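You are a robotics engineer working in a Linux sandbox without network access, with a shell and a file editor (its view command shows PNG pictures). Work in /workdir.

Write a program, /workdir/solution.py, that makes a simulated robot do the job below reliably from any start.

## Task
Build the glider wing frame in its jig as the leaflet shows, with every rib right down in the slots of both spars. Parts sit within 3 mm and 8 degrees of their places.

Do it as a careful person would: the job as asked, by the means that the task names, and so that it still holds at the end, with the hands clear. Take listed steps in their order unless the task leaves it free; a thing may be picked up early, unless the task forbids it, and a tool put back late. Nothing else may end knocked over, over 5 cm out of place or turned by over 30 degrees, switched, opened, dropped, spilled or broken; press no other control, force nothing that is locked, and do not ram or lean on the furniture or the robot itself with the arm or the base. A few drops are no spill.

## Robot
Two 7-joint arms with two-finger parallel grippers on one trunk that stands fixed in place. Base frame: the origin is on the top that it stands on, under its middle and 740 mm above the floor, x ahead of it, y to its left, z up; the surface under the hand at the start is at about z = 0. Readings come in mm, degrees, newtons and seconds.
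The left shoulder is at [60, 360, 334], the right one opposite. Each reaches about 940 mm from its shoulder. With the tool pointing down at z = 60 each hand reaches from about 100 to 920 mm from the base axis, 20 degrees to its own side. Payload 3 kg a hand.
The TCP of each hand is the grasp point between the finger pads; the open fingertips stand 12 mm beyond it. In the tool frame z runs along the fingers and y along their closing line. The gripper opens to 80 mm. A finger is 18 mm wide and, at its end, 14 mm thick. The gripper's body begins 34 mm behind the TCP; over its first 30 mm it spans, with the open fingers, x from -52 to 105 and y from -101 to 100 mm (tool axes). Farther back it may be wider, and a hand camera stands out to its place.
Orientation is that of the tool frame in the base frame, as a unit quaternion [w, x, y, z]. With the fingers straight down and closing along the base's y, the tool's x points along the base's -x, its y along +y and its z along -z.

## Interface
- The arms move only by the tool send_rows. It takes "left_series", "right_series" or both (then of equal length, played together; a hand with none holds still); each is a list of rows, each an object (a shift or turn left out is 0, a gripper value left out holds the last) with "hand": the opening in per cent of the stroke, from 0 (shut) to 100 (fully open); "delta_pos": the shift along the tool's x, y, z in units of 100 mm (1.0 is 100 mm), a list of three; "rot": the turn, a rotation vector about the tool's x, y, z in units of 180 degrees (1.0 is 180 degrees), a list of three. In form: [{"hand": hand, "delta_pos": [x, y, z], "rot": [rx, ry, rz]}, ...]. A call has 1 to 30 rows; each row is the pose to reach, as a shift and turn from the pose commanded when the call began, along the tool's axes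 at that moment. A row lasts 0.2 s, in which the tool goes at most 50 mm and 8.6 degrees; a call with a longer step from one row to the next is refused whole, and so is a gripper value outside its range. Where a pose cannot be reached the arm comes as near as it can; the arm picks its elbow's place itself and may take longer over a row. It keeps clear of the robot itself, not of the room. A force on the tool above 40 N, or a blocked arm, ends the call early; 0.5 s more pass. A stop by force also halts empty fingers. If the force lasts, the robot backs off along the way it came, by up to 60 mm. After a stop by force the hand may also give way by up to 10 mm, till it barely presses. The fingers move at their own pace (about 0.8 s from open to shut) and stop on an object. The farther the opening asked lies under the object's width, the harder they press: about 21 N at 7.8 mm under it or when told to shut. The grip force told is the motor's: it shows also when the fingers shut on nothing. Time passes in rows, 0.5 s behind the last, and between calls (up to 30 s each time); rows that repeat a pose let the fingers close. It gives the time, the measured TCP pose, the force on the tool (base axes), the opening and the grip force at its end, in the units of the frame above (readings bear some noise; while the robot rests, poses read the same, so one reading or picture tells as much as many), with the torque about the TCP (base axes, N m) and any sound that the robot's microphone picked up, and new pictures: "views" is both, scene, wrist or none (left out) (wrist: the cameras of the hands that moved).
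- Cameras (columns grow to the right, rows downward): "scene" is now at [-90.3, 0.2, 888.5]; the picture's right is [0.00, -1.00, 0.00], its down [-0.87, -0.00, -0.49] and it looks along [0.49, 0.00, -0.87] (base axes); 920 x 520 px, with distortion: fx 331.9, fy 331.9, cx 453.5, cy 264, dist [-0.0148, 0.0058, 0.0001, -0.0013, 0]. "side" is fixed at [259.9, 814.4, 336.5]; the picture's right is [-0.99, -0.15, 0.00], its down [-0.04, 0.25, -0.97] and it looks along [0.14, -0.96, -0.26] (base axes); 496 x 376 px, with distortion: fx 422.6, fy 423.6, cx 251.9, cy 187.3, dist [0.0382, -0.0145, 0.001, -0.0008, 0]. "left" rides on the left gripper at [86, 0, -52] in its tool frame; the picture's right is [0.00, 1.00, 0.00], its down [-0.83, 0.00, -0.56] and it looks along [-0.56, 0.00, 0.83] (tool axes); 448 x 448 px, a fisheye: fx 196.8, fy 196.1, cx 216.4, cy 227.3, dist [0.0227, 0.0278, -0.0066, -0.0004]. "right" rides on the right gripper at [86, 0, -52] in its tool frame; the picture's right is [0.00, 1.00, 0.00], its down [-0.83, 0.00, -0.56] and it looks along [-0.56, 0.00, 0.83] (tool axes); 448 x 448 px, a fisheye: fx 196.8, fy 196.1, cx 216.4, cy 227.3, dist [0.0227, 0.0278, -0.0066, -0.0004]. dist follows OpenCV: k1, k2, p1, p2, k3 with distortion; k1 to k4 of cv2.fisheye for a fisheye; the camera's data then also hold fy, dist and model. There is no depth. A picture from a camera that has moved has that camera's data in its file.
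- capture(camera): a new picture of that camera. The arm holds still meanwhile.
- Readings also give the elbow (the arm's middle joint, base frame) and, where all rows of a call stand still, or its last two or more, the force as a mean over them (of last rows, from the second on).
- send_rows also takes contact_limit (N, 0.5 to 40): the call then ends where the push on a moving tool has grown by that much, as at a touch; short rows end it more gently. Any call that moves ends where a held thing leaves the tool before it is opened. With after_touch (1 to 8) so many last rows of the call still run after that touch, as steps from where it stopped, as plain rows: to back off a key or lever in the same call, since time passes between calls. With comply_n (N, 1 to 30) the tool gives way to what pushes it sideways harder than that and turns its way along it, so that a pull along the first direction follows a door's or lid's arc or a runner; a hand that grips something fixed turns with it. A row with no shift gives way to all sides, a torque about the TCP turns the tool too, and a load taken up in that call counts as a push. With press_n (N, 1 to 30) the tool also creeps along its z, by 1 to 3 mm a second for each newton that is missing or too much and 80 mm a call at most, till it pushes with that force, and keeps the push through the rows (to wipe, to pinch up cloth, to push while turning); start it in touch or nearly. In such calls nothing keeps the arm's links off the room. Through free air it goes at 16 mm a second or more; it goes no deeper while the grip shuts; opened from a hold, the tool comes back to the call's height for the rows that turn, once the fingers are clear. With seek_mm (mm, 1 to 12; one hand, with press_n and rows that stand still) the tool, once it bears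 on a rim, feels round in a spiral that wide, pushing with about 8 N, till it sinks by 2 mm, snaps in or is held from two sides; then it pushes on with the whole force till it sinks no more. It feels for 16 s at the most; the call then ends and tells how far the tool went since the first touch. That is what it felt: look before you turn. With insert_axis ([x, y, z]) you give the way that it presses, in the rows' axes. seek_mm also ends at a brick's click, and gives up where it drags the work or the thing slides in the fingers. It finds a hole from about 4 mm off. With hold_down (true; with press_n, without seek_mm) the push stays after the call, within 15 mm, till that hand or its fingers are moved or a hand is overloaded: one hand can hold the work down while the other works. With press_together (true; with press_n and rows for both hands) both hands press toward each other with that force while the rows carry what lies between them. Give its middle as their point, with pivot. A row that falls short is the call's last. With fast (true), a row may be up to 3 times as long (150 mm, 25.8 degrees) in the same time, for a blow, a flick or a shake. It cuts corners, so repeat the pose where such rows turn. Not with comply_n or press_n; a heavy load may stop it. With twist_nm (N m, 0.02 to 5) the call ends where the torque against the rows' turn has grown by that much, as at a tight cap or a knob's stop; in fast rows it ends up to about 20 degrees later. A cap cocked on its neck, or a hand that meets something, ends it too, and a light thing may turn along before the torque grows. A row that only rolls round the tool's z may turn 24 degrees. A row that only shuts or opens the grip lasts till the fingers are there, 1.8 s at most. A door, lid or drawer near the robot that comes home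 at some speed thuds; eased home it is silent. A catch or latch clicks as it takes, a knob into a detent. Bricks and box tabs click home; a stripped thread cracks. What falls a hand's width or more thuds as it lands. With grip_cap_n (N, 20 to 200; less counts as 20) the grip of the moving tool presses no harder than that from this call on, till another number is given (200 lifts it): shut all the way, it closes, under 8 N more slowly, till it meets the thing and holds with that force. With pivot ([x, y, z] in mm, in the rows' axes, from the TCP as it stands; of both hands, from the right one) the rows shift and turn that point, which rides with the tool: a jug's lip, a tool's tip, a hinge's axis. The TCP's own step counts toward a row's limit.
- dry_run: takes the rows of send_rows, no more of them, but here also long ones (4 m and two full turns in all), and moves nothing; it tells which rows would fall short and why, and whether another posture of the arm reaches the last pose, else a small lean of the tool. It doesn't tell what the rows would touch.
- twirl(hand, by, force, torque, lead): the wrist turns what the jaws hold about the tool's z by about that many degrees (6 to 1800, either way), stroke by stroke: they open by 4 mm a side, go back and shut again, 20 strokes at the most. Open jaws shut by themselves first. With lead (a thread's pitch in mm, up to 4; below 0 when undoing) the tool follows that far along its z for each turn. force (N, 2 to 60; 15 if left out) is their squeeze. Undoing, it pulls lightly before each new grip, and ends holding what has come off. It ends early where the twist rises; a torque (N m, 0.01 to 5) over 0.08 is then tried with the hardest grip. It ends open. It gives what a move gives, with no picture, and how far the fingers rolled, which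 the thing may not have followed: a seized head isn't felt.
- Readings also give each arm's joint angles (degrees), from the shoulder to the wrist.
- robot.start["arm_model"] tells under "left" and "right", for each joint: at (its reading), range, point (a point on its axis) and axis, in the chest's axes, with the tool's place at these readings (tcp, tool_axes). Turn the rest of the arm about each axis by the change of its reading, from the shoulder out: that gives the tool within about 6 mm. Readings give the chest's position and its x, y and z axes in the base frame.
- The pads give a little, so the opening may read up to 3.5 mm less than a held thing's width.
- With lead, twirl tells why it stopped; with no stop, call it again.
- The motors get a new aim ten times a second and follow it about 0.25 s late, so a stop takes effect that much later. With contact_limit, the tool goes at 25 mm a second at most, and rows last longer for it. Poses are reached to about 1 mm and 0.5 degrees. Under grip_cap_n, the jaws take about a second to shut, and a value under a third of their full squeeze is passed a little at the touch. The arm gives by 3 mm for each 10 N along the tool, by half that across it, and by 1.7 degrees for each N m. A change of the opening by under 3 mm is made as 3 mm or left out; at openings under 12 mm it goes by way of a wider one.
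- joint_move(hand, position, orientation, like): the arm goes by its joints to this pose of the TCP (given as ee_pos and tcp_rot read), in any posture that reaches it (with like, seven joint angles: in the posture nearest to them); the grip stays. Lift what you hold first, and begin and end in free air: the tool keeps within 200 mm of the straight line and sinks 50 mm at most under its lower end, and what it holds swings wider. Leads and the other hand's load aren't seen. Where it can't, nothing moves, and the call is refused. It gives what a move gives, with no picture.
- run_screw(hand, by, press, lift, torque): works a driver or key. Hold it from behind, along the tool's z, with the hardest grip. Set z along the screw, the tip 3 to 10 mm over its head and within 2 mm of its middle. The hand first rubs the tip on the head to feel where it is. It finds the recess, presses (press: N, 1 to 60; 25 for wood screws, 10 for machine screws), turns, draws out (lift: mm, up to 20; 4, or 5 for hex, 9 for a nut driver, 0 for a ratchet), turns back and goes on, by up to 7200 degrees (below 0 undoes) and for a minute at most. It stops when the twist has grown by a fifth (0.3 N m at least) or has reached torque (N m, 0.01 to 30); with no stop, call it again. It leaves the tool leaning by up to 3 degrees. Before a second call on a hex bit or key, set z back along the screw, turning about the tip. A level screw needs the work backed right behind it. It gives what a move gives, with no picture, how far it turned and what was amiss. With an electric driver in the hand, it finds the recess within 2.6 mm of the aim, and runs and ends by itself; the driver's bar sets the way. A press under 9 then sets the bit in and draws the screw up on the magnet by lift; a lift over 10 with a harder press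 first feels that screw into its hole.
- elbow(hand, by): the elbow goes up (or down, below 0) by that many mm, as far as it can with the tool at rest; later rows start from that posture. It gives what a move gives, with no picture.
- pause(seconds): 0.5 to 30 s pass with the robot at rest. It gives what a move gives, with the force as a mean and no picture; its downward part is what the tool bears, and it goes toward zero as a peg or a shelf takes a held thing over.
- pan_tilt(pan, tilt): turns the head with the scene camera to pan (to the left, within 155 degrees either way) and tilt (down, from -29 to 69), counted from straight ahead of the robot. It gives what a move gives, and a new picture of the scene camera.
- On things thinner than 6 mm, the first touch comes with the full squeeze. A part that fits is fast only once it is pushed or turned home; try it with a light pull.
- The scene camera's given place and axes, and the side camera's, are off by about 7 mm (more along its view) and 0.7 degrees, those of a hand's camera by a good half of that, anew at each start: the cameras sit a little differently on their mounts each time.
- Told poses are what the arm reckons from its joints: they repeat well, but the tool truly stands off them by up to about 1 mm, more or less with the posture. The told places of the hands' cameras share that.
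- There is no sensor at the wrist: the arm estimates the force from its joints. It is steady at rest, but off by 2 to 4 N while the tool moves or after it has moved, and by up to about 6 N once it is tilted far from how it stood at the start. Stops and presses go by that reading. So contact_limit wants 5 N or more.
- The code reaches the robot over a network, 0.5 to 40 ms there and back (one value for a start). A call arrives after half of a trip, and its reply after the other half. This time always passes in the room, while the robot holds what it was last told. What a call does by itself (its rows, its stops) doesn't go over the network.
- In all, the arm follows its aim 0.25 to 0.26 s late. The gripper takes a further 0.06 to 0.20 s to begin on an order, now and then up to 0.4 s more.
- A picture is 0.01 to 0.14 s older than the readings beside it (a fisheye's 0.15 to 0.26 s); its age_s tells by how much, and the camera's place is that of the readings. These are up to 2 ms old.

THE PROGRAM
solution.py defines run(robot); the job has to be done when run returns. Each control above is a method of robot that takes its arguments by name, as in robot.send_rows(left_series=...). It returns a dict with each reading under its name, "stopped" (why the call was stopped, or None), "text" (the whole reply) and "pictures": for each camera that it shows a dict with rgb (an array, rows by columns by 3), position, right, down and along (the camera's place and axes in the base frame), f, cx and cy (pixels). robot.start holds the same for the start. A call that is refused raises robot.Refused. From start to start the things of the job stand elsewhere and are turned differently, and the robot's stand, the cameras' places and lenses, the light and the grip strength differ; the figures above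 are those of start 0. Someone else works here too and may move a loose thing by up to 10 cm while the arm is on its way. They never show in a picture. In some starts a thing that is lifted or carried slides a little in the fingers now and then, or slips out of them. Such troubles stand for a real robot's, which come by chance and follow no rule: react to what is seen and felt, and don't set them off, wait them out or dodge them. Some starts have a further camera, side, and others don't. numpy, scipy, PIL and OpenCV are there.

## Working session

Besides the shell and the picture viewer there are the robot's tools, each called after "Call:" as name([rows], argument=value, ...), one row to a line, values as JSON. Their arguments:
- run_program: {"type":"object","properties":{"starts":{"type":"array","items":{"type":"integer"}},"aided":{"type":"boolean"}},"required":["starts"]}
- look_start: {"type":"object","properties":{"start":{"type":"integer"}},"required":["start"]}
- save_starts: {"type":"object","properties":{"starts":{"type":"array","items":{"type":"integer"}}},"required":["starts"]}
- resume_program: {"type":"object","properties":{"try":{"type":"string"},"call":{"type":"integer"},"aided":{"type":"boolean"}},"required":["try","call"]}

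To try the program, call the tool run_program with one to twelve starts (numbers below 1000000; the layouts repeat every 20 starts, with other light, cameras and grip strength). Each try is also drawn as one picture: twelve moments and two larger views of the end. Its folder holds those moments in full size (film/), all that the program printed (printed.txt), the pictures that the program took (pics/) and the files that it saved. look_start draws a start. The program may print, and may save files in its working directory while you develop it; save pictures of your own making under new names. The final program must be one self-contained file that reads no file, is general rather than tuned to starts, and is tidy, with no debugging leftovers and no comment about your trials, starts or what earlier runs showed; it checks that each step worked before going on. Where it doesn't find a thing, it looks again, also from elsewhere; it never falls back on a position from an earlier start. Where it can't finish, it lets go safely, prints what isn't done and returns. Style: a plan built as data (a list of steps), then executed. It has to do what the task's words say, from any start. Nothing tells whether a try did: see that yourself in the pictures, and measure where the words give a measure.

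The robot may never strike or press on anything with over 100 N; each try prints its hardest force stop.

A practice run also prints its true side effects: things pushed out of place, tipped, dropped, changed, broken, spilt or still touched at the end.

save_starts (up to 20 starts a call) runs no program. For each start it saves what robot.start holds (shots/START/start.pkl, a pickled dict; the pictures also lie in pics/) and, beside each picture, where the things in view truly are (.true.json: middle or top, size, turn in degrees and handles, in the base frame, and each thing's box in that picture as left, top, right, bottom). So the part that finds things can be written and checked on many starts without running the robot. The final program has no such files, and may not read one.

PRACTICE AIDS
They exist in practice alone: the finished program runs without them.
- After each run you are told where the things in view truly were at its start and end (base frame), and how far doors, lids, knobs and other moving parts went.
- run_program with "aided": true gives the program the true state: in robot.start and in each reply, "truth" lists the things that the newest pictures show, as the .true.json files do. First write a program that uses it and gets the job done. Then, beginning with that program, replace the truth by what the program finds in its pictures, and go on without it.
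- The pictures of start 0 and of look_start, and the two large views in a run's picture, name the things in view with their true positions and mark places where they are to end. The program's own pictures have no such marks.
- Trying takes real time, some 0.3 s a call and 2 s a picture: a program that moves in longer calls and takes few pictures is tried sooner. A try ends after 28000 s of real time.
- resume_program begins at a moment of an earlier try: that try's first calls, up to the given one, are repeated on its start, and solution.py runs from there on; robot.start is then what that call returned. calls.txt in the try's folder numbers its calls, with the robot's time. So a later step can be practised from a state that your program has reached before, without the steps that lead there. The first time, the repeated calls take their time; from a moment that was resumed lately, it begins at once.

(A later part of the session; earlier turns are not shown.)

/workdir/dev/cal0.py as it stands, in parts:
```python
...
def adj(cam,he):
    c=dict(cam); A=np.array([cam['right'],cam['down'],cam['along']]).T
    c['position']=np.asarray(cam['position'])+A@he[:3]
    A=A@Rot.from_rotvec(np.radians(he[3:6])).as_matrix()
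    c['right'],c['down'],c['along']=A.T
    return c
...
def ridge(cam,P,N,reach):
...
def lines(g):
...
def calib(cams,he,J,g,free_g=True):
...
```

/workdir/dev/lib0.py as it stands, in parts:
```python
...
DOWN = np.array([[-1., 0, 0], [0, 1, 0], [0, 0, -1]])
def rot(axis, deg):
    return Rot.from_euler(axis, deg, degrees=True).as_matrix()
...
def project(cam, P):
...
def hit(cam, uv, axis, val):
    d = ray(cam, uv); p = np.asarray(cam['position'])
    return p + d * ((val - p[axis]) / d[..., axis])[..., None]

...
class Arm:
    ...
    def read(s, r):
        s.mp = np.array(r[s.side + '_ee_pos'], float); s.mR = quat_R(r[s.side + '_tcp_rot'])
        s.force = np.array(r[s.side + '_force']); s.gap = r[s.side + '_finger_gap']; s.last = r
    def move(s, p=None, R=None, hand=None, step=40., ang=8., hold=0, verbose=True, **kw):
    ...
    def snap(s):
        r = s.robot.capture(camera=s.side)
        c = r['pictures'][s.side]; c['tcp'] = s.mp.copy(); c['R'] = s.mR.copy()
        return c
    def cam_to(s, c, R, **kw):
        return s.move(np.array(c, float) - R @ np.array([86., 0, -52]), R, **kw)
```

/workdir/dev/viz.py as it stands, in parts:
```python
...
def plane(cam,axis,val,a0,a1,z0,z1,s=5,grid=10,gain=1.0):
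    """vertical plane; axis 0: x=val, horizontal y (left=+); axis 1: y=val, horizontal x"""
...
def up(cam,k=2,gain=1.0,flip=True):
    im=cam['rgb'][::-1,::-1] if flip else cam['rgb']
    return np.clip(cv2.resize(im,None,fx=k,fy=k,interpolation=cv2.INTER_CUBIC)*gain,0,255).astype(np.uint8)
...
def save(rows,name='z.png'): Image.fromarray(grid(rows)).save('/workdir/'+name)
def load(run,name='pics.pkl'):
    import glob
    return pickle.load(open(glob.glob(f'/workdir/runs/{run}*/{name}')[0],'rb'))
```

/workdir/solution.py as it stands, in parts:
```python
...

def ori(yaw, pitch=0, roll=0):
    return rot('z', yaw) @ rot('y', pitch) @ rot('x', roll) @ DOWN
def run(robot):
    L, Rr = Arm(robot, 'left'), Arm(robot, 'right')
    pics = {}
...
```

```bash
cd /workdir; cat > dev/t1.py <<'EOF'
from cal0 import *
np.set_printoptions(suppress=True,linewidth=150)
p=load('005'); p4=load('004')
g=np.array([62.,-150,-90,-30,30,90,150.])
names=[f'calL{i}' for i in range(7)]+['clampA','clampB','clampC','jigL','jigM','jigR','rackL','rackR']
p.update(p4)
J=np.array([258,-55,10.])
for n in names:
    c=p[n]; he=np.zeros(6)
    for reach in(10,6,3,2):
        P,N,K=lines(g); uv,ok=ridge(adj(c,he),P+J,N,reach); uv,N,P=uv[ok],N[ok],P[ok]
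        def res(h):
            cc=adj(c,h); W=hit(cc,uv,2,J[2]); e=((W-J-P)*N).sum(1)
            return np.r_[e*np.linalg.norm(project(cc,W+N*.5)-uv,axis=1)*2,h[:3]*.02,h[3:]*.1]
        he=least_squares(res,he,loss='cauchy',f_scale=reach/6).x
    A=np.array([c['right'],c['down'],c['along']]).T
    print(n,he.round(2),(A@he[:3]).round(2),len(uv),np.median(abs(res(he))).round(2))
EOF
python3 dev/t1.py
```

```text
calL0 [-1.19 -0.14  3.99  0.17  0.25 -0.27] [ 1.5  -1.19 -3.7 ] 240 0.03
calL1 [-1.48  3.92  1.31  0.91  0.65 -0.16] [ 3.98 -1.49  1.11] 212 0.05
calL2 [ 3.18 -0.96  3.47  0.16  0.24  0.  ] [ 3.2  -1.15 -3.4 ] 189 0.05
calL3 [-3.8  -1.28  3.19  0.09  0.13 -0.26] [ 3.67 -1.24 -3.35] 182 0.04
calL4 [-0.33  0.01  3.61 -0.01  0.62 -1.28] [ 0.4  -0.87 -3.5 ] 188 0.02
calL5 [-1.15  0.41  3.22  0.38 -0.38  0.03] [ 1.25 -1.15 -3.  ] 137 0.03
calL6 [-1.74 -0.42  3.1   0.11  0.9   0.49] [ 0.41 -1.7  -3.13] 124 0.04
clampA [ 0.94  0.85  1.35  0.59  1.05 -1.11] [ 0.94 -1.58 -0.25] 121 0.06
clampB [ 6.24 -3.32  1.74  0.07  0.13 -0.19] [ 6.22  0.87 -3.68] 99 0.07
clampC [-1.74  1.77  3.84  0.53  0.1   0.14] [ 4.16 -1.73 -0.82] 76 0.03
jigL [-1.92  0.1   2.46  0.05  0.18 -0.21] [ 0.11 -1.93 -2.44] 194 0.02
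jigM [ 3.94  0.18  2.85  0.22  0.26 -0.12] [ 0.2   3.94 -2.85] 224 0.03
jigR [-0.76  0.17  2.32  0.15  0.34 -0.15] [ 0.18 -0.77 -2.31] 194 0.02
rackL [-3.62 -1.23  3.91  0.04  0.03 -0.18] [-1.21 -3.64 -3.9 ] 188 0.03
rackR [-0.95  0.71  1.28  0.08  0.29 -0.25] [ 0.71 -0.95 -1.29] 189 0.03
```

```bash
cd /workdir; python3 - <<'EOF'
s=open('dev/lib0.py').read()
s=s.replace("""        r = s.robot.capture(camera=s.side)
""","""        e0 = s.mp - s.p
        s.read(s.robot.pause(seconds=0.6))
        r = s.robot.capture(camera=s.side)
        r['pictures'][s.side]['errs'] = (e0, s.mp - s.p)
""")
s+='''
def ori(yaw, pitch=0, roll=0):
    return rot('z', yaw) @ rot('y', pitch) @ rot('x', roll) @ DOWN
'''
open('dev/lib0.py','w').write(s)
EOF
cat dev/lib0.py > solution.py; cat >> solution.py <<'EOF'

def run(robot):
    L, Rr = Arm(robot, 'left'), Arm(robot, 'right')
    pics = {}
    def shot(A, name, c, R):
        A.cam_to(c, R, verbose=False); pics[name] = A.snap()
        if A.last['stopped'] or np.linalg.norm(A.mp - A.p) > 2: print(name, A.last['stopped'], A.mp - A.p)
    def mv(A, *a, **k): A.move(*a, verbose=False, **k)
    mv(Rr, [400, -400, 300]); mv(L, [420, 200, 260])
    for A, sg in ((L, 1), (Rr, -1)):
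        for i, (p, R) in enumerate([((330, 0, 150), ori(0)), ((300, 0, 60), ori(0)), ((300, 120, 60), ori(0)), ((300, -120, 60), ori(0)), ((350, 0, 70), ori(0, 25)), ((300, 0, 90), ori(-45 * sg)),
                                    ((290, 0, 60), ori(-90 * sg)), ((290, 0, 140), ori(-90 * sg)), ((400, 0, 80), ori(-90 * sg)), ((290, 100, 100), ori(-90 * sg, -25)), ((290, 0, 100), ori(0)), ((290, 0, 80), ori(70 * sg))]):
            mv(A, (p[0], -55 + sg * p[1], p[2]), R); pics[f'cal{A.side}{i}'] = A.snap()
        mv(A, (400, -55 + sg * 100, 200), ori(0))
        if sg == 1:
            shot(L, 'sparA', (410, 70, 70), ori(0, -10))
            shot(L, 'sparB', (410, -55, 70), ori(0, -10))
            mv(L, [380, 50, 170], ori(0))
            mv(L, [360, 150, 170], ori(90))
            shot(L, 'ribside', (360, 110, 62), ori(90, -25))
            mv(L, [360, 150, 200], ori(45))
            mv(L, [400, 150, 180], ori(-45))
            mv(L, [480, 200, 150], ori(-90, -20))
            shot(L, 'rackend', (500, 225, 62), ori(-90, -35))
            mv(L, [450, 150, 170], ori(-60, -20))
        mv(A, (400, -55 + sg * 330, 250), ori(0))
    pickle.dump(pics, open('pics.pkl', 'wb'))
EOF
```

```text
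(no output)
```

Call:
run_program(starts=[0])

```text
start 0: the program ran to its end; ended at 108 s after 96 calls; force stops 0; side effects: none; picture: runs/006_start0/film.png
truly, at the start (base frame, mm): main spar middle [521.0, -55.0, 20.0], turned -90.0 degrees; rear spar middle [485.0, -55.0, 17.0], turned -90.0 degrees; wing rib middle [367.0, 290.0, 22.0], turned -90.0 degrees; wing rib middle [375.0, 245.0, 24.0], turned -90.0 degrees; wing rib middle [371.0, 200.0, 23.0], turned -90.0 degrees; wing rib middle [371.0, -310.0, 23.0], turned -90.0 degrees; wing rib middle [367.0, -355.0, 22.0], turned -90.0 degrees; wing rib middle [375.0, -400.0, 24.0], turned -90.0 degrees; carbon tube middle [449.0, -55.0, 14.0], turned -90.0 degrees; servo saddle middle [614.0, -390.0, 20.0], turned -166.0 degrees; leaflet middle [649.0, -71.0, 133.0], turned -90.0 degrees; balsa carton middle [500.0, 420.0, 30.0], turned 0.0 degrees; film carton middle [500.0, -530.0, 30.0], turned 180.0 degrees
truly, at the end (base frame, mm): main spar middle [521.0, -55.0, 20.0], turned -90.0 degrees; rear spar middle [485.0, -55.0, 17.0], turned -90.0 degrees; wing rib middle [367.0, 290.0, 22.0], turned -90.0 degrees; wing rib middle [375.0, 245.0, 24.0], turned -90.0 degrees; wing rib middle [371.0, 200.0, 23.0], turned -90.0 degrees; wing rib middle [371.0, -310.0, 23.0], turned -90.0 degrees; wing rib middle [367.0, -355.0, 22.0], turned -90.0 degrees; wing rib middle [375.0, -400.0, 24.0], turned -90.0 degrees; carbon tube middle [449.0, -55.0, 14.0], turned -90.0 degrees; servo saddle middle [614.0, -390.0, 20.0], turned -166.0 degrees; balsa carton middle [500.0, 420.0, 30.0], turned 0.0 degrees; leaflet middle [649.0, -71.0, 133.0], turned -90.0 degrees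; film carton middle [500.0, -530.0, 30.0], turned 180.0 degrees
```

```bash
cd /workdir; cat > dev/t1.py <<'EOF'
from cal0 import *
np.set_printoptions(suppress=True,linewidth=170)
p=load('006')
g=np.array([62.,-150,-90,-30,30,90,150.])
for side in('left','right'):
  cams=[p[f'cal{side}{i}'] for i in range(12)]
  he0,J,_=calib(cams,np.zeros(6),np.array([258,-55,12,0.]),g)
  pickle.dump(he0,open(f'/workdir/dev/he0{side}.pkl','wb'))
  J=J[:3]
  for i,c0 in enumerate(cams):
    c=adj(c0,he0); he=np.zeros(6)
    for reach in(4,2):
        P,N,K=lines(g); uv,ok=ridge(adj(c,he),P+J,N,reach); uv,N,P=uv[ok],N[ok],P[ok]
        def res(h):
            cc=adj(c,h); W=hit(cc,uv,2,J[2]); e=((W-J-P)*N).sum(1)
            return np.r_[e*np.linalg.norm(project(cc,W+N*.5)-uv,axis=1)*2,h[:3]*.02,h[3:]*.1]
        he=least_squares(res,he,loss='cauchy',f_scale=reach/6).x
    A=np.array([c['right'],c['down'],c['along']]).T
    print(i,(A@he[:3]).round(2),(A@he[3:]).round(2),len(uv),np.median(abs(res(he))).round(2),'|',c['errs'][0].round(1),c['errs'][1].round(1),(c['R'].T@(c0['position']-c['tcp'])).round(1))
EOF
python3 dev/t1.py
```

```text
he [-0.1  -2.61  3.12  0.11  0.18 -0.15] J [255.13 -53.89   9.72  -0.07] g [  61.97 -149.93  -90.01  -30.04   30.02   90.02  149.93] [(240, np.float64(0.07)), (205, np.float64(0.14)), (159, np.float64(0.08)), (158, np.float64(0.08)), (233, np.float64(0.07)), (205, np.float64(0.12)), (178, np.float64(0.08)), (214, np.float64(0.07)), (145, np.float64(0.09)), (153, np.float64(0.13)), (236, np.float64(0.06)), (173, np.float64(0.21))]
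0 [-0.01  0.27  0.07] [-0.06 -0.02  0.11] 240 0.03 | [ 0.1 -0.7  0. ] [ 0.9 -0.6  0.1] [ 85.6   1.  -52.1]
1 [ 0.06 -0.11 -0.08] [-0.04 -0.02  0.09] 204 0.06 | [ 0.8 -0.4 -0.1] [ 1.  -0.3  0.2] [ 85.8   1.3 -52.4]
2 [-0.19 -0.06  0.04] [ 0.03 -0.05  0.1 ] 159 0.04 | [ 0.9 -0.1  0.2] [ 1.  -0.6  0.2] [ 85.8   0.8 -52.1]
3 [0.02 0.05 0.06] [-0.03 -0.06  0.07] 159 0.03 | [0.6 0.7 0.1] [0.6 0.6 0.1] [ 85.6   0.9 -52. ]
4 [-0.08  0.06 -0.01] [-0.02  0.02  0.07] 233 0.03 | [0.5 0.2 0.1] [0.5 0.2 0.2] [ 85.9   1.5 -52.6]
5 [-0.1  -0.16 -0.16] [-0.01 -0.02  0.06] 205 0.04 | [ 0.2 -0.4 -0.1] [ 0.3 -0.5 -0.1] [ 86.8   1.4 -52.1]
6 [-0.27 -0.04  0.04] [ 0.04 -0.09  0.09] 178 0.04 | [ 0.7 -0.6  0.4] [ 0.3 -0.6  0.1] [ 87.7   0.4 -52. ]
7 [-0.05 -0.25  0.29] [ 0.11 -0.02  0.06] 214 0.04 | [ 0.4 -0.1 -0.4] [ 0.4 -0.1 -0.1] [ 87.4   0.5 -52.1]
8 [-0.17 -0.07  0.02] [ 0.09 -0.03  0.03] 145 0.04 | [ 0.6  0.2 -0.3] [0.5 0.1 0. ] [ 87.6   0.7 -52.3]
9 [-0.49  0.17  0.2 ] [ 0.06 -0.11  0.12] 153 0.06 | [ 0.4 -0.5  0.4] [ 0.3 -0.8  0. ] [ 87.1   0.7 -52.9]
10 [-0.08  0.06 -0.05] [-0.05 -0.04  0.09] 236 0.04 | [-0.3 -0.  -0.4] [-0.1 -0.  -0.2] [ 85.8   1.  -52.3]
11 [-0.2   0.12  0.28] [-0.04 -0.04  0.07] 174 0.04 | [ 0.5 -0.8 -0.4] [ 0.4  0.1 -0.4] [ 85.3  -0.3 -52.1]
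he [ 0.12  2.72 -4.44 -0.22  0.25 -0.03] J [253.05 -54.18   8.79  -0.07] g [  62.04 -149.92  -90.06  -30.12   29.92   90.04  150.14] [(240, np.float64(0.18)), (219, np.float64(0.19)), (173, np.float64(0.07)), (172, np.float64(0.1)), (236, np.float64(0.08)), (220, np.float64(0.21)), (178, np.float64(0.1)), (234, np.float64(0.12)), (152, np.float64(0.08)), (179, np.float64(0.1)), (240, np.float64(0.06)), (197, np.float64(0.1))]
0 [0.3  0.68 0.04] [-0.11  0.1   0.08] 240 0.04 | [-0.5  0.2  0. ] [-0.3  0.   0. ] [ 87.8   0.4 -52. ]
1 [0.07 0.25 0.19] [-0.05  0.03  0.07] 219 0.07 | [-0.3  0.4  0.5] [0.  0.2 0.1] [ 87.7   0.7 -51.5]
2 [0.16 0.   0.24] [-0.04  0.08  0.06] 173 0.04 | [-0.2  0.2  0. ] [-0.2  0.2 -0.1] [ 87.9   0.7 -51.5]
3 [-0.07 -0.15 -0.11] [-0.04  0.05  0.09] 171 0.04 | [-0.4  0.1 -0.3] [-0.1 -0.3 -0.1] [ 87.5   0.8 -51.9]
4 [ 0.34  0.27 -0.25] [-0.05  0.12  0.04] 236 0.04 | [0.6 0.4 0. ] [-0.3 -0.3  0.1] [ 87.3   0.8 -51.3]
5 [-0.21  0.07  0.13] [-0.1  -0.03  0.06] 221 0.04 | [-0.2  0.5  0.1] [0.  0.5 0.1] [ 86.7   1.4 -51.9]
6 [-0.13  0.05 -0.14] [ 0.02 -0.1   0.05] 178 0.06 | [-0.3 -0.1  0.1] [-0.4 -0.2 -0.4] [ 85.5   1.5 -52.2]
7 [-0.11  0.    0.39] [ 0.04 -0.06  0.06] 234 0.06 | [0.3 0.2 0.3] [0.3 0.1 0. ] [ 85.3   1.4 -51.9]
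8 [-0.08  0.27  0.04] [-0.01 -0.1   0.03] 151 0.03 | [-0.3  0.1 -0.4] [-0.4  0.2  0. ] [ 86.    1.4 -51.8]
9 [-0.17 -0.09  0.28] [-0.02 -0.09  0.03] 179 0.06 | [-0.4 -0.1  1. ] [-0.1  0.2  0.3] [ 85.9   1.3 -51.5]
10 [0.32 0.35 0.03] [-0.11  0.04  0.08] 240 0.04 | [ 0.1  0.  -0.3] [ 0.4 -0.1 -0.2] [ 87.9   0.7 -51.8]
11 [-0.09 -0.16 -0.13] [0.04 0.02 0.05] 196 0.04 | [-0.4  0.   0. ] [-0.3  0.   0. ] [ 87.5  -0.9 -51.8]
```

```bash
cd /workdir; cat > dev/t1.py <<'EOF'
from cal0 import *
p=load('006'); he=pickle.load(open('/workdir/dev/he0left.pkl','rb'))
def C(n,p=p):
    c=adj(p[n],he); c['position']=c['position']-[.75,1.2,0.2]; return c
p5=load('005')
cb=adj(p5['clampB'],np.array([6.24,-3.32,1.74,0.07,0.13,-0.19])); cc=adj(p5['clampC'],np.array([-1.74,1.77,3.84,.53,.1,.14]))
save([[plane(C('ribside'),1,197,270,470,0,48,9,10,1.1)],[plane(C('sparA'),0,482.5,-40,125,0,36,9,10,1.8),plane(C('sparA'),0,518.5,15,50,10,36,9,10,1.8)],
 [plane(C('rackend'),1,115,435,560,-3,36,9,10,1.6),plane(cb,1,73,240,276,5,30,14,5,1.8)],[plane(cc,0,250,50,135,5,30,14,5,1.8),plane(C('rackend'),1,73,505,535,5,32,14,5,2.2)]])
EOF
python3 dev/t1.py
```

```text
(no output)
```

View /workdir/z.png

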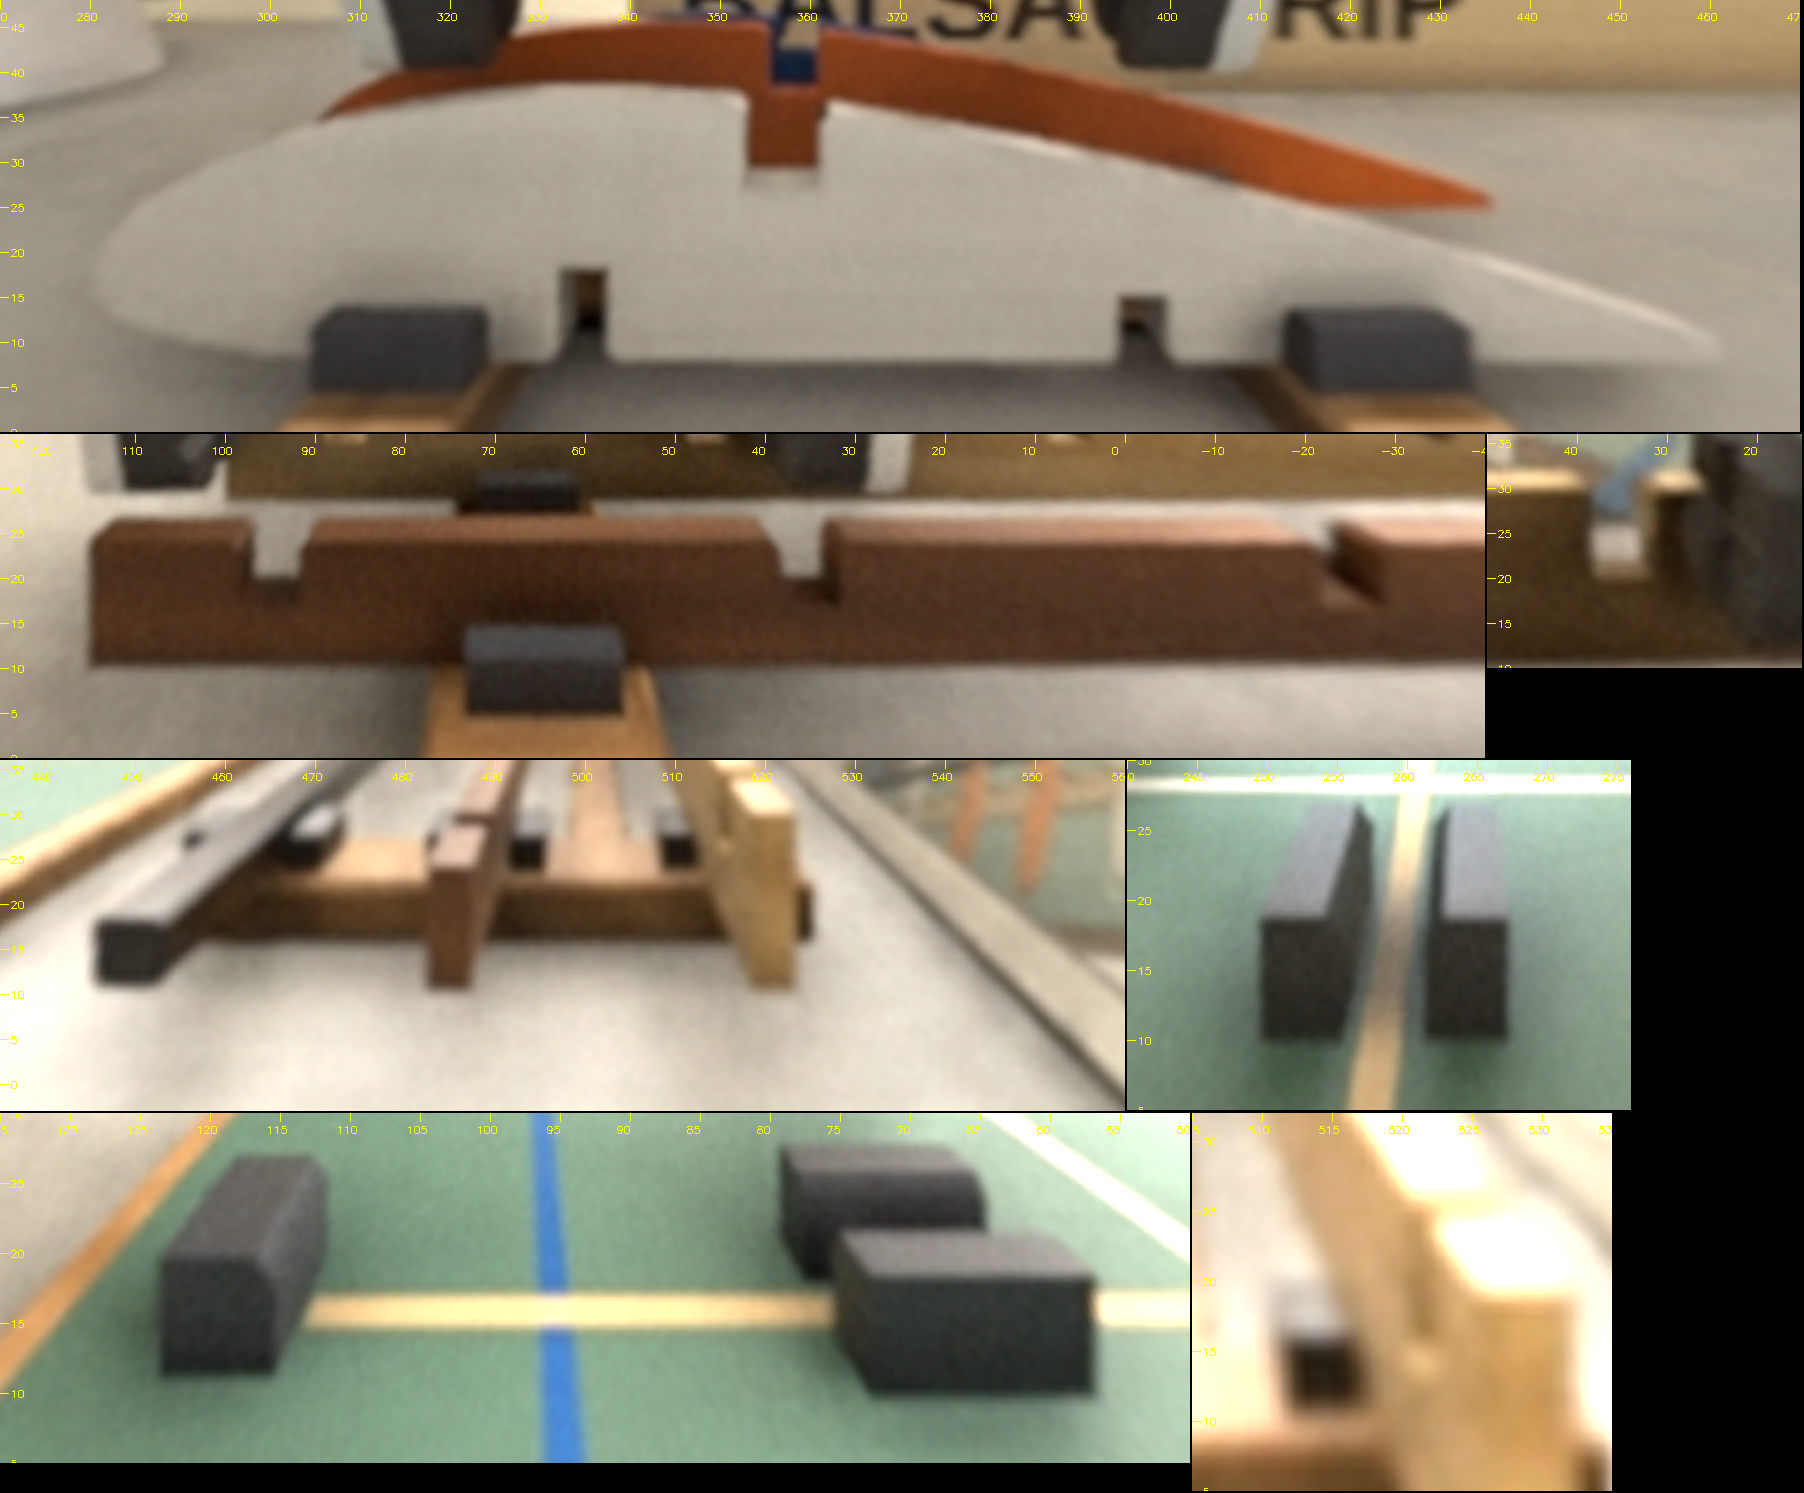

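```bash
cd /workdir; cat dev/lib0.py > solution.py; cat >> solution.py <<'EOF'

def run(robot):
    L, Rr = Arm(robot, 'left'), Arm(robot, 'right')
    pics = {}
    T = robot.start['truth']
    if isinstance(T, dict): T = T['things']
    Y = [t for t in T if t['name'] == 'main spar'][0]['centre'][1]
    def mv(A, *a, **k): return A.move(*a, verbose=False, **k)
    def fine(A, p, R=None, hand=None):
        p = np.array(p, float)
        mv(A, p, R, hand=hand, hold=2)
        for _ in range(2):
            e = p - A.mp
            if np.abs(e).max() < 0.25: break
            mv(A, A.p + e, hold=1)
        print('   fine', (A.mp - p).round(2), (A.p - p).round(2))
    def show(A, name, tag, near):
        r = robot.capture(camera='scene'); T = r['truth']
        if isinstance(T, dict): T = T['things']
        t = min([t for t in T if t['name'] == name], key=lambda t: np.linalg.norm(np.array(t['centre']) - near))
        print(tag, name, t['centre'], t['yaw'], t['tilt'], t['foot_top_z'], 'tcp', A.mp, 'gap', A.gap, A.last[A.side + '_gripper_force'])
    def down(A, z):
        f0 = A.force.copy()
        A.move(A.p - [0, 0, A.mp[2] - z], step=3, contact_limit=8)
    mv(Rr, [400, Y - 330, 300]); mv(L, [420, Y + 250, 260]); mv(L, [400, Y, 150], ori(-90), hand=20)
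    for name, x, h, tilt, X in (('rear spar', 485, 14, 8, 316.5), ('main spar', 521, 20, 22, 254.5)):
        R = rot('y', -tilt) @ ori(-90); ax = -R[:, 2]
        g = np.array([x, Y, 10]) + ax * h + [0, 0, 2.5 * np.sin(np.radians(tilt))]
        mv(L, g + ax * 60, R); fine(L, g + ax * 20); L.move(L.p - ax * 20, step=10, hold=2)
        pics[name + 'a'] = L.snap()
        L.move(hand=0, hold=3); pics[name + 'b'] = L.snap(); show(L, name, 'gripped', g)
        L.move(L.p + ax * 15, step=5); L.move(L.p + ax * 30, step=15); show(L, name, 'lifted', g)
        mv(L, [X, Y, 70], ori(-90), step=30); fine(L, [X, Y, 10 + h + 13]); pics[name + 'c'] = L.snap(); show(L, name, 'above', g)
        down(L, 10 + h - 1.5); show(L, name, 'down', g)
        L.move(hand=14, hold=2); mv(L, L.p + [0, 0, 60], hand=20); show(L, name, 'free', g)
    mv(L, [330, Y + 200, 130], ori(0))
    for A, y, Yt in ((L, 300, 30), (Rr, -345, -30), (L, 255, 90), (Rr, -255, -90), (L, 345, 150), (Rr, -300, -150)):
        g = np.array([375, Y + y, 31.])
        mv(A, g + [0, 0, 70], hand=20); fine(A, g + [0, 0, 22]); A.move(A.p - [0, 0, 22], step=11, hold=1)
        A.move(hand=0, hold=3); A.move(A.p + [0, 0, 50], step=15); show(A, 'wing rib', 'lifted', A.mp)
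        mv(A, [294.5, Y + Yt, 81], step=30); fine(A, [294.5, Y + Yt, 57]); pics[f'rib{Yt}'] = A.snap(); show(A, 'wing rib', 'above', A.mp)
        down(A, 31.5); show(A, 'wing rib', 'down', A.mp)
        A.move(hand=14, hold=2); mv(A, A.p + [0, 0, 60], hand=20); show(A, 'wing rib', 'free', A.mp - [0, 0, 60])
        mv(A, [375, Y + np.sign(y) * 300, 120])
    pickle.dump(pics, open('pics.pkl', 'wb'))
EOF
```

```text
(no output)
```

Call:
run_program(starts=[0], aided=true)

```text
start 0: the program ran to its end; ended at 175 s after 176 calls; force stops 0; side effects: none; picture: runs/007_start0/film.png
truly, at the start (base frame, mm): main spar middle [521.0, -55.0, 20.0], turned -90.0 degrees; rear spar middle [485.0, -55.0, 17.0], turned -90.0 degrees; wing rib middle [367.0, 290.0, 22.0], turned -90.0 degrees; wing rib middle [375.0, 245.0, 24.0], turned -90.0 degrees; wing rib middle [371.0, 200.0, 23.0], turned -90.0 degrees; wing rib middle [371.0, -310.0, 23.0], turned -90.0 degrees; wing rib middle [367.0, -355.0, 22.0], turned -90.0 degrees; wing rib middle [375.0, -400.0, 24.0], turned -90.0 degrees; carbon tube middle [449.0, -55.0, 14.0], turned -90.0 degrees; servo saddle middle [614.0, -390.0, 20.0], turned -166.0 degrees; leaflet middle [649.0, -71.0, 133.0], turned -90.0 degrees; balsa carton middle [500.0, 420.0, 30.0], turned 0.0 degrees; film carton middle [500.0, -530.0, 30.0], turned 180.0 degrees
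truly, at the end (base frame, mm): main spar middle [255.0, -55.0, 19.0], turned -90.0 degrees; rear spar middle [317.0, -55.0, 16.0], turned -90.0 degrees; wing rib middle [288.0, 95.0, 37.0], turned -90.0 degrees; wing rib middle [295.0, -25.0, 26.0], turned -90.0 degrees; wing rib middle [290.0, 34.0, 35.0], turned -90.0 degrees; wing rib middle [290.0, -145.0, 36.0], turned -90.0 degrees; wing rib middle [286.0, -205.0, 37.0], turned -90.0 degrees; wing rib middle [295.0, -85.0, 28.0], turned -90.0 degrees; carbon tube middle [449.0, -55.0, 14.0], turned -90.0 degrees; servo saddle middle [614.0, -390.0, 20.0], turned -166.0 degrees; balsa carton middle [500.0, 420.0, 30.0], turned 0.0 degrees; film carton middle [500.0, -530.0, 30.0], turned 180.0 degrees; leaflet middle [649.0, -71.0, 133.0], turned -90.0 degrees; clip-in motor middle [376.0, 666.0, 35.0], turned -90.0 degrees
131.3 cmd [ 295.1 -144.9   44.7] err [-0.1  0.   0. ] [0. 0. 0.] F [-0.2 -1.1  0.3] gap 13.4 
free wing rib [290.0, -145.0, 36.0] -90.0 2 [18.0, 54.0] tcp [ 294.9 -145.1  105.3] gap 19.6 0.0
   fine [-0.5 -0.1  0.5] [ 0.3 -0.6  0.8]
left t 140.1 cmd [375.3 289.4  31.8] err [-0.7  0.3 -0.2] [ 0.    0.11 -0.  ] F [-1.1  1.2  0. ] gap 19.6 
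left t 141.6 cmd [375.3 289.4  31.8] err [-0.8  0.3 -0.2] [ 0.    0.11 -0.  ] F [-1.2  1.1  0.1] gap 5.6 
left t 142.9 cmd [375.3 289.4  81.8] err [-0.2  0.5 -0.7] [ 0.    0.11 -0.  ] F [-2.5  1.7 -0.5] gap 5.6 
lifted wing rib [368.0, 290.0, 71.0] -90.0 0 [58.0, 85.0] tcp [375.1 289.9  81.1] gap 5.6 21.5
   fine [-0.1  0.2  0.6] [ 0.1 -0.6  0.8]
above wing rib [287.0, 95.0, 47.0] -90.0 0 [34.0, 61.0] tcp [294.4  95.2  57.5] gap 5.6 20.7
left t 150.7 cmd [294.6  94.4  31.8] err [ 0.2  0.3 16.5] [-0.    0.    0.11] F [ 1.3  0.8 -1.5] gap 5.6 stopped in row 5 (left hand): the force on the tool changed by as much as was asked; the commanded pose now lies on the row's line, as far along as the tool got
down wing rib [287.0, 94.0, 38.0] -90.0 2 [22.0, 54.0] tcp [294.8  94.7  48.3] gap 5.6 21.3
left t 152.1 cmd [294.8  94.7  48.3] err [-0.4 -0.2 -0.3] [0. 0. 0.] F [-1.2  0.9 -0.9] gap 13.4 
free wing rib [288.0, 94.0, 38.0] -90.0 3 [20.0, 55.0] tcp [293.2  95.2 107.8] gap 19.6 0.1
   fine [ 0.2  0.5 -0.4] [ 0.9  1.  -1.4]
right t 159.6 cmd [ 375.9 -354.    29.6] err [-0.5 -0.5  1.4] [-0.34 -0.34  0.11] F [-0.4  0.   1.4] gap 19.6 
right t 161.3 cmd [ 375.9 -354.    29.6] err [-0.5 -0.5  1.3] [-0.34 -0.34  0.11] F [-0.4  0.1  1.4] gap 5.6 
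right t 162.7 cmd [ 375.9 -354.    79.6] err [-0.7 -0.7  1.6] [-0.34 -0.34  0.11] F [ 0.  -0.2  0. ] gap 5.6 
lifted wing rib [367.0, -355.0, 72.0] -90.0 0 [58.0, 85.0] tcp [ 375.2 -354.7   81.2] gap 5.6 21.2
   fine [-0.6  0.2  0.8] [0.2 0.4 0.3]
above wing rib [286.0, -205.0, 49.0] -90.0 0 [35.0, 62.0] tcp [ 293.9 -204.8   57.8] gap 5.6 20.7
right t 170.9 cmd [ 294.7 -204.6   31. ] err [-0.4 -0.4 16. ] [-0.34 -0.11  0.11] F [ 0.  -1.1  0.1] gap 5.6 stopped in row 6 (right hand): the force on the tool changed by as much as was asked; the commanded pose now lies on the row's line, as far along as the tool got
down wing rib [286.0, -205.0, 38.0] -90.0 2 [22.0, 55.0] tcp [ 294.3 -205.    47. ] gap 5.6 20.5
right t 172.2 cmd [ 294.3 -205.    47. ] err [0. 0. 0.] [0. 0. 0.] F [-0.9 -1.   0.6] gap 13.4 
free wing rib [286.0, -205.0, 37.0] -90.0 3 [20.0, 54.0] tcp [ 294.  -205.1  107.6] gap 19.6 0.1
```

```bash
cd /workdir; head -62 runs/007_start0/printed.txt | cut -c1-170; cat > dev/t1.py <<'EOF'
from viz import *
p=load('007')
k=1.3
save([[up(p[n],k,1.3) for n in r] for r in [('main spara','main sparb','main sparc'),('rib30','rib90','rib-150')]])
EOF
python3 dev/t1.py
```

```text
   fine [ 0.33  0.1  -0.02] [-0.06 -0.2  -0.07]
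left t 12.9 cmd [483.  -55.2  24.1] err [ 0.61  0.3  -0.45] [-0.25  0.13  0.06] F [-1.7  0.6  0.4] gap 19.6 
left t 15.5 cmd [483.  -55.2  24.1] err [ 0.41  0.3  -0.35] [-0.25  0.13  0.06] F [-1.6  0.8  0.3] gap 4.5 
gripped rear spar [484.0, -55.0, 18.0] -90.0 8 [10.0, 25.0] tcp [483.4 -54.9  23.8] gap 4.5 21.1
left t 17.8 cmd [480.9 -55.2  39. ] err [ 0.5  0.5 -0.2] [-0.08  0.13 -0.01] F [-0.9  0.8 -1.2] gap 4.5 
left t 18.7 cmd [476.7 -55.2  68.7] err [0.37 0.3  0.29] [-0.25  0.13  0.06] F [-0.8  0.2 -0.9] gap 4.5 
lifted rear spar [478.0, -55.0, 63.0] -90.0 8 [55.0, 70.0] tcp [477.1 -54.9  69. ] gap 4.5 21.1
   fine [ 0.   0.  -0.2] [0. 0. 0.]
above rear spar [317.0, -55.0, 30.0] -90.0 0 [23.0, 38.0] tcp [316.5 -55.   36.8] gap 4.5 21.1
left t 24.2 cmd [316.5 -55.   22.7] err [0.  0.1 0.1] [ 0.   -0.16 -0.08] F [1.  0.9 1.3] gap 4.5 
down rear spar [317.0, -55.0, 16.0] -90.0 0 [9.0, 24.0] tcp [316.5 -54.9  22.8] gap 4.5 21.2
left t 25.5 cmd [316.5 -55.   22.7] err [0.  0.1 0.1] [ 0.   -0.16 -0.08] F [0.4 1.1 1.3] gap 14.6 
free rear spar [317.0, -55.0, 16.0] -90.0 0 [9.0, 23.0] tcp [317.1 -54.6  82.8] gap 19.6 0.0
   fine [ 0.28  0.3  -0.02] [-0.57 -0.5   0.05]
left t 32.6 cmd [512.9 -55.5  29.5] err [ 0.36  0.   -0.23] [0.22 0.08 0.13] F [-0.1 -0.1  0.6] gap 19.6 
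left t 35.4 cmd [512.9 -55.5  29.5] err [0.86 0.1  0.17] [0.24 0.06 0.05] F [2.3 0.4 1.9] gap 4.5 
gripped main spar [518.0, -55.0, 20.0] -90.0 22 [10.0, 31.0] tcp [513.8 -55.4  29.7] gap 4.5 21.0
left t 37.7 cmd [507.3 -55.5  43.4] err [-0.22  0.2  -0.14] [0.22 0.08 0.13] F [ 1.3  1.6 -0.4] gap 4.5 
left t 38.7 cmd [496.1 -55.5  71.3] err [ 0.02  0.1  -0.35] [0.22 0.08 0.13] F [ 0.7 -0.2  1.7] gap 4.5 
lifted main spar [500.0, -55.0, 62.0] -90.0 22 [51.0, 72.0] tcp [496.1 -55.4  70.9] gap 4.5 20.7
   fine [-0.2  0.2 -0.1] [0. 0. 0.]
above main spar [254.0, -54.0, 33.0] -90.0 1 [22.0, 44.0] tcp [254.4 -54.8  42.9] gap 4.5 21.4
left t 44.8 cmd [254.5 -55.   28.6] err [ 0.2 -0.1  0.6] [-0.08 -0.08 -0.  ] F [1.7 0.2 1.3] gap 4.5 
down main spar [255.0, -55.0, 19.0] -90.0 0 [9.0, 29.0] tcp [254.7 -55.1  29.2] gap 4.5 21.1
left t 46.1 cmd [254.5 -55.   28.6] err [ 0.4 -0.1 -0.6] [-0.08 -0.08 -0.  ] F [ 1.2  0.4 -0.4] gap 14.6 
free main spar [255.0, -55.0, 19.0] -90.0 0 [9.0, 29.0] tcp [254.8 -54.9  88.4] gap 19.6 0.0
   fine [-0.2  0.6 -0.2] [0.4 0.2 0.3]
left t 55.4 cmd [375.4 245.2  31.3] err [-0.6  0.2 -0. ] [-0.    0.   -0.11] F [0.  0.5 0.4] gap 19.6 
left t 56.9 cmd [375.4 245.2  31.3] err [-0.7  0.2 -0. ] [-0.   -0.11 -0.11] F [0.1 0.5 0.4] gap 5.6 
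left t 58.2 cmd [375.4 245.2  81.3] err [-0.3  0.5 -0.1] [-0.    0.   -0.11] F [ 0.5 -1.1 -1.8] gap 5.6 
lifted wing rib [376.0, 246.0, 74.0] -90.0 0 [58.0, 89.0] tcp [375.1 245.7  81.2] gap 5.6 20.7
   fine [-0.4  0.2  0.8] [-0.4  0.2  0.4]
above wing rib [294.0, -25.0, 50.0] -90.0 0 [34.0, 65.0] tcp [294.1 -24.8  57.8] gap 5.6 21.1
left t 66.5 cmd [294.1 -24.8  31.1] err [ 0.7 -0.9 15.8] [-0.   -0.11 -0.11] F [ 0.3  0.8 -0.3] gap 5.6 stopped in row 6 (left hand): the force on the tool changed by as 
down wing rib [295.0, -26.0, 39.0] -90.0 1 [21.0, 57.0] tcp [294.8 -25.7  46.9] gap 5.6 20.5
left t 67.8 cmd [294.8 -25.7  46.9] err [-0.1  1.5  0. ] [0. 0. 0.] F [-0.5  0.3 -0.2] gap 13.7 
free wing rib [295.0, -25.0, 26.0] -90.0 1 [9.0, 44.0] tcp [294.1 -24.9 107.1] gap 19.6 0.1
   fine [-0.6 -0.5  0. ] [-0.9 -0.3  0. ]
right t 77.8 cmd [ 374.1 -400.3   31. ] err [1.1 0.3 0.1] [0.11 0.23 0.  ] F [ 0.9 -0.9  1.8] gap 20.2 
right t 79.3 cmd [ 374.1 -400.3   31. ] err [1.1 0.3 0.1] [0.11 0.23 0.  ] F [ 0.3 -0.2  4.2] gap 5.6 
right t 80.6 cmd [ 374.1 -400.3   81. ] err [ 0.  -0.1  0.4] [0. 0. 0.] F [-0.1 -0.5 -0.5] gap 5.6 
lifted wing rib [374.0, -401.0, 74.0] -90.0 1 [58.0, 90.0] tcp [ 374.1 -400.4   81.4] gap 5.6 20.6
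   fine [-0.1  0.   0.1] [0. 0. 0.]
above wing rib [295.0, -85.0, 50.0] -90.0 1 [34.0, 65.0] tcp [294.5 -85.   57.1] gap 5.6 20.4
right t 88.6 cmd [294.5 -85.   31.4] err [0.3 0.7 6.3] [ 0.11 -0.11  0.  ] F [ 1.1 -0.8  0.8] gap 5.6 stopped in row 9 (right hand): the force on the tool changed by as m
down wing rib [295.0, -85.0, 30.0] -90.0 1 [14.0, 47.0] tcp [294.8 -84.3  37.7] gap 5.6 20.9
right t 90.0 cmd [294.8 -84.3  37.7] err [ 0.1 -0.3 -0.3] [-0.   -0.11 -0.  ] F [ 0.4 -0.7  0.5] gap 13.7 
free wing rib [295.0, -85.0, 30.0] -90.0 2 [11.0, 48.0] tcp [294.4 -85.1  97.1] gap 19.6 0.1
   fine [-0.1  0.3  0.2] [ 1.3 -1.5 -0.3]
left t 98.6 cmd [376.3 198.5  30.7] err [-1.2  1.5 -0.4] [0. 0. 0.] F [-1.3  0.6  0.5] gap 19.6 
left t 100.2 cmd [376.3 198.5  30.7] err [-1.2  1.5 -0.4] [0. 0. 0.] F [-1.7  0.8  3. ] gap 5.6 
left t 101.5 cmd [376.3 198.5  80.7] err [-1.6  1.3  0. ] [0. 0. 0.] F [-0.7  0.6 -0.7] gap 5.6 
lifted wing rib [371.0, 200.0, 73.0] -90.0 0 [58.0, 87.0] tcp [374.7 199.8  80.7] gap 5.6 21.0
   fine [ 0.7 -0.2  0.7] [ 1.5 -1.5  0.5]
above wing rib [291.0, 35.0, 50.0] -90.0 0 [35.0, 64.0] tcp [295.2  34.8  57.7] gap 5.6 21.1
left t 109.2 cmd [296.   33.5  31.3] err [-0.8  0.6 16. ] [-0.11 -0.23 -0.11] F [2.6 0.5 0.5] gap 5.6 stopped in row 6 (left hand): the force on the tool changed by as mu
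down wing rib [291.0, 34.0, 40.0] -90.0 2 [22.0, 57.0] tcp [295.2  34.1  47.3] gap 5.6 20.8
left t 110.5 cmd [295.2  34.1  47.3] err [ 0.1  0.7 -0.2] [0. 0. 0.] F [1.  0.6 0.6] gap 13.4 
free wing rib [290.0, 35.0, 35.0] -90.0 2 [17.0, 53.0] tcp [294.9  34.9 106.9] gap 19.6 0.1
   fine [ 0.5 -0.2 -1.1] [ 0.3  0.6 -1. ]
right t 118.8 cmd [ 375.3 -309.4   30. ] err [ 0.4 -0.7  0.3] [-0.   -0.11 -0.  ] F [ 0.2 -0.5  1.3] gap 19.6 
right t 120.3 cmd [ 375.3 -309.4   30. ] err [ 0.4 -0.7  0.3] [-0.   -0.11 -0.  ] F [ 0.1 -0.4  1.5] gap 5.6 
```

View /workdir/z.png

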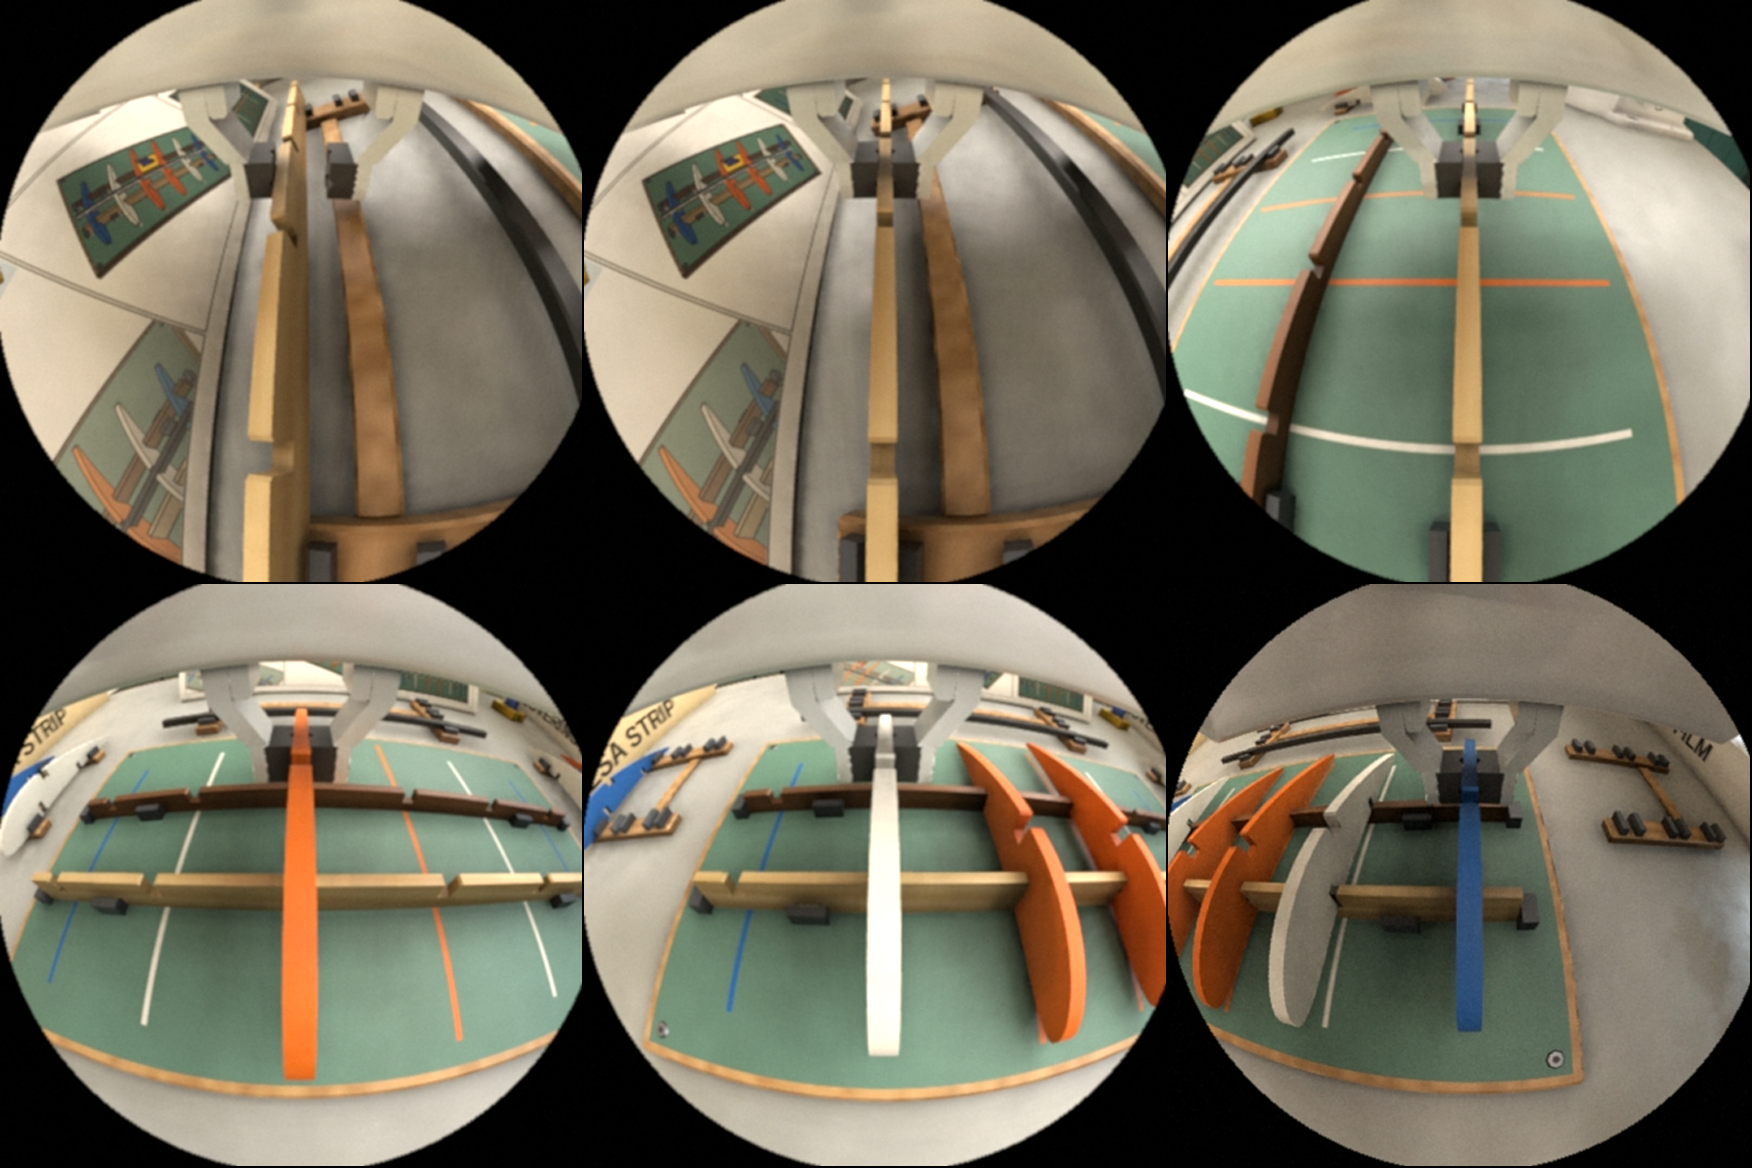

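```bash
cd /workdir; cat dev/lib0.py > solution.py; cat >> solution.py <<'EOF'

def run(robot):
    L = Arm(robot, 'left')
    pics = {}
    def mv(A, *a, **k): return A.move(*a, verbose=False, **k)
    mv(L, [330, 100, 130])
    L.cam_to((285, 80, 75), ori(0, -10), verbose=False); pics['a'] = L.snap()
    L.cam_to((210, 95, 62), ori(0, -25), verbose=False); pics['b'] = L.snap()
    mv(L, [294, 35, 120], ori(0), hold=2)
    for ax in (1, 0, 2):
        p0 = L.p.copy(); out = []
        for d in list(np.arange(1, 9) * .3) + list(np.arange(7, -9, -1) * .3):
            p = p0.copy(); p[ax] += d; mv(L, p); out.append((L.mp - p0)[ax].round(1))
        print(ax, *out)
        mv(L, p0)
    for k in range(8):
        mv(L, L.p - [0, 0, 5]); print((L.mp - L.p).round(1), end=' ')
    print()
    for k in range(4):
        L.read(robot.pause(seconds=0.5)); print((L.mp - L.p).round(1), L.force, end=' ')
    pickle.dump(pics, open('pics.pkl', 'wb'))
EOF
```

```text
(no output)
```

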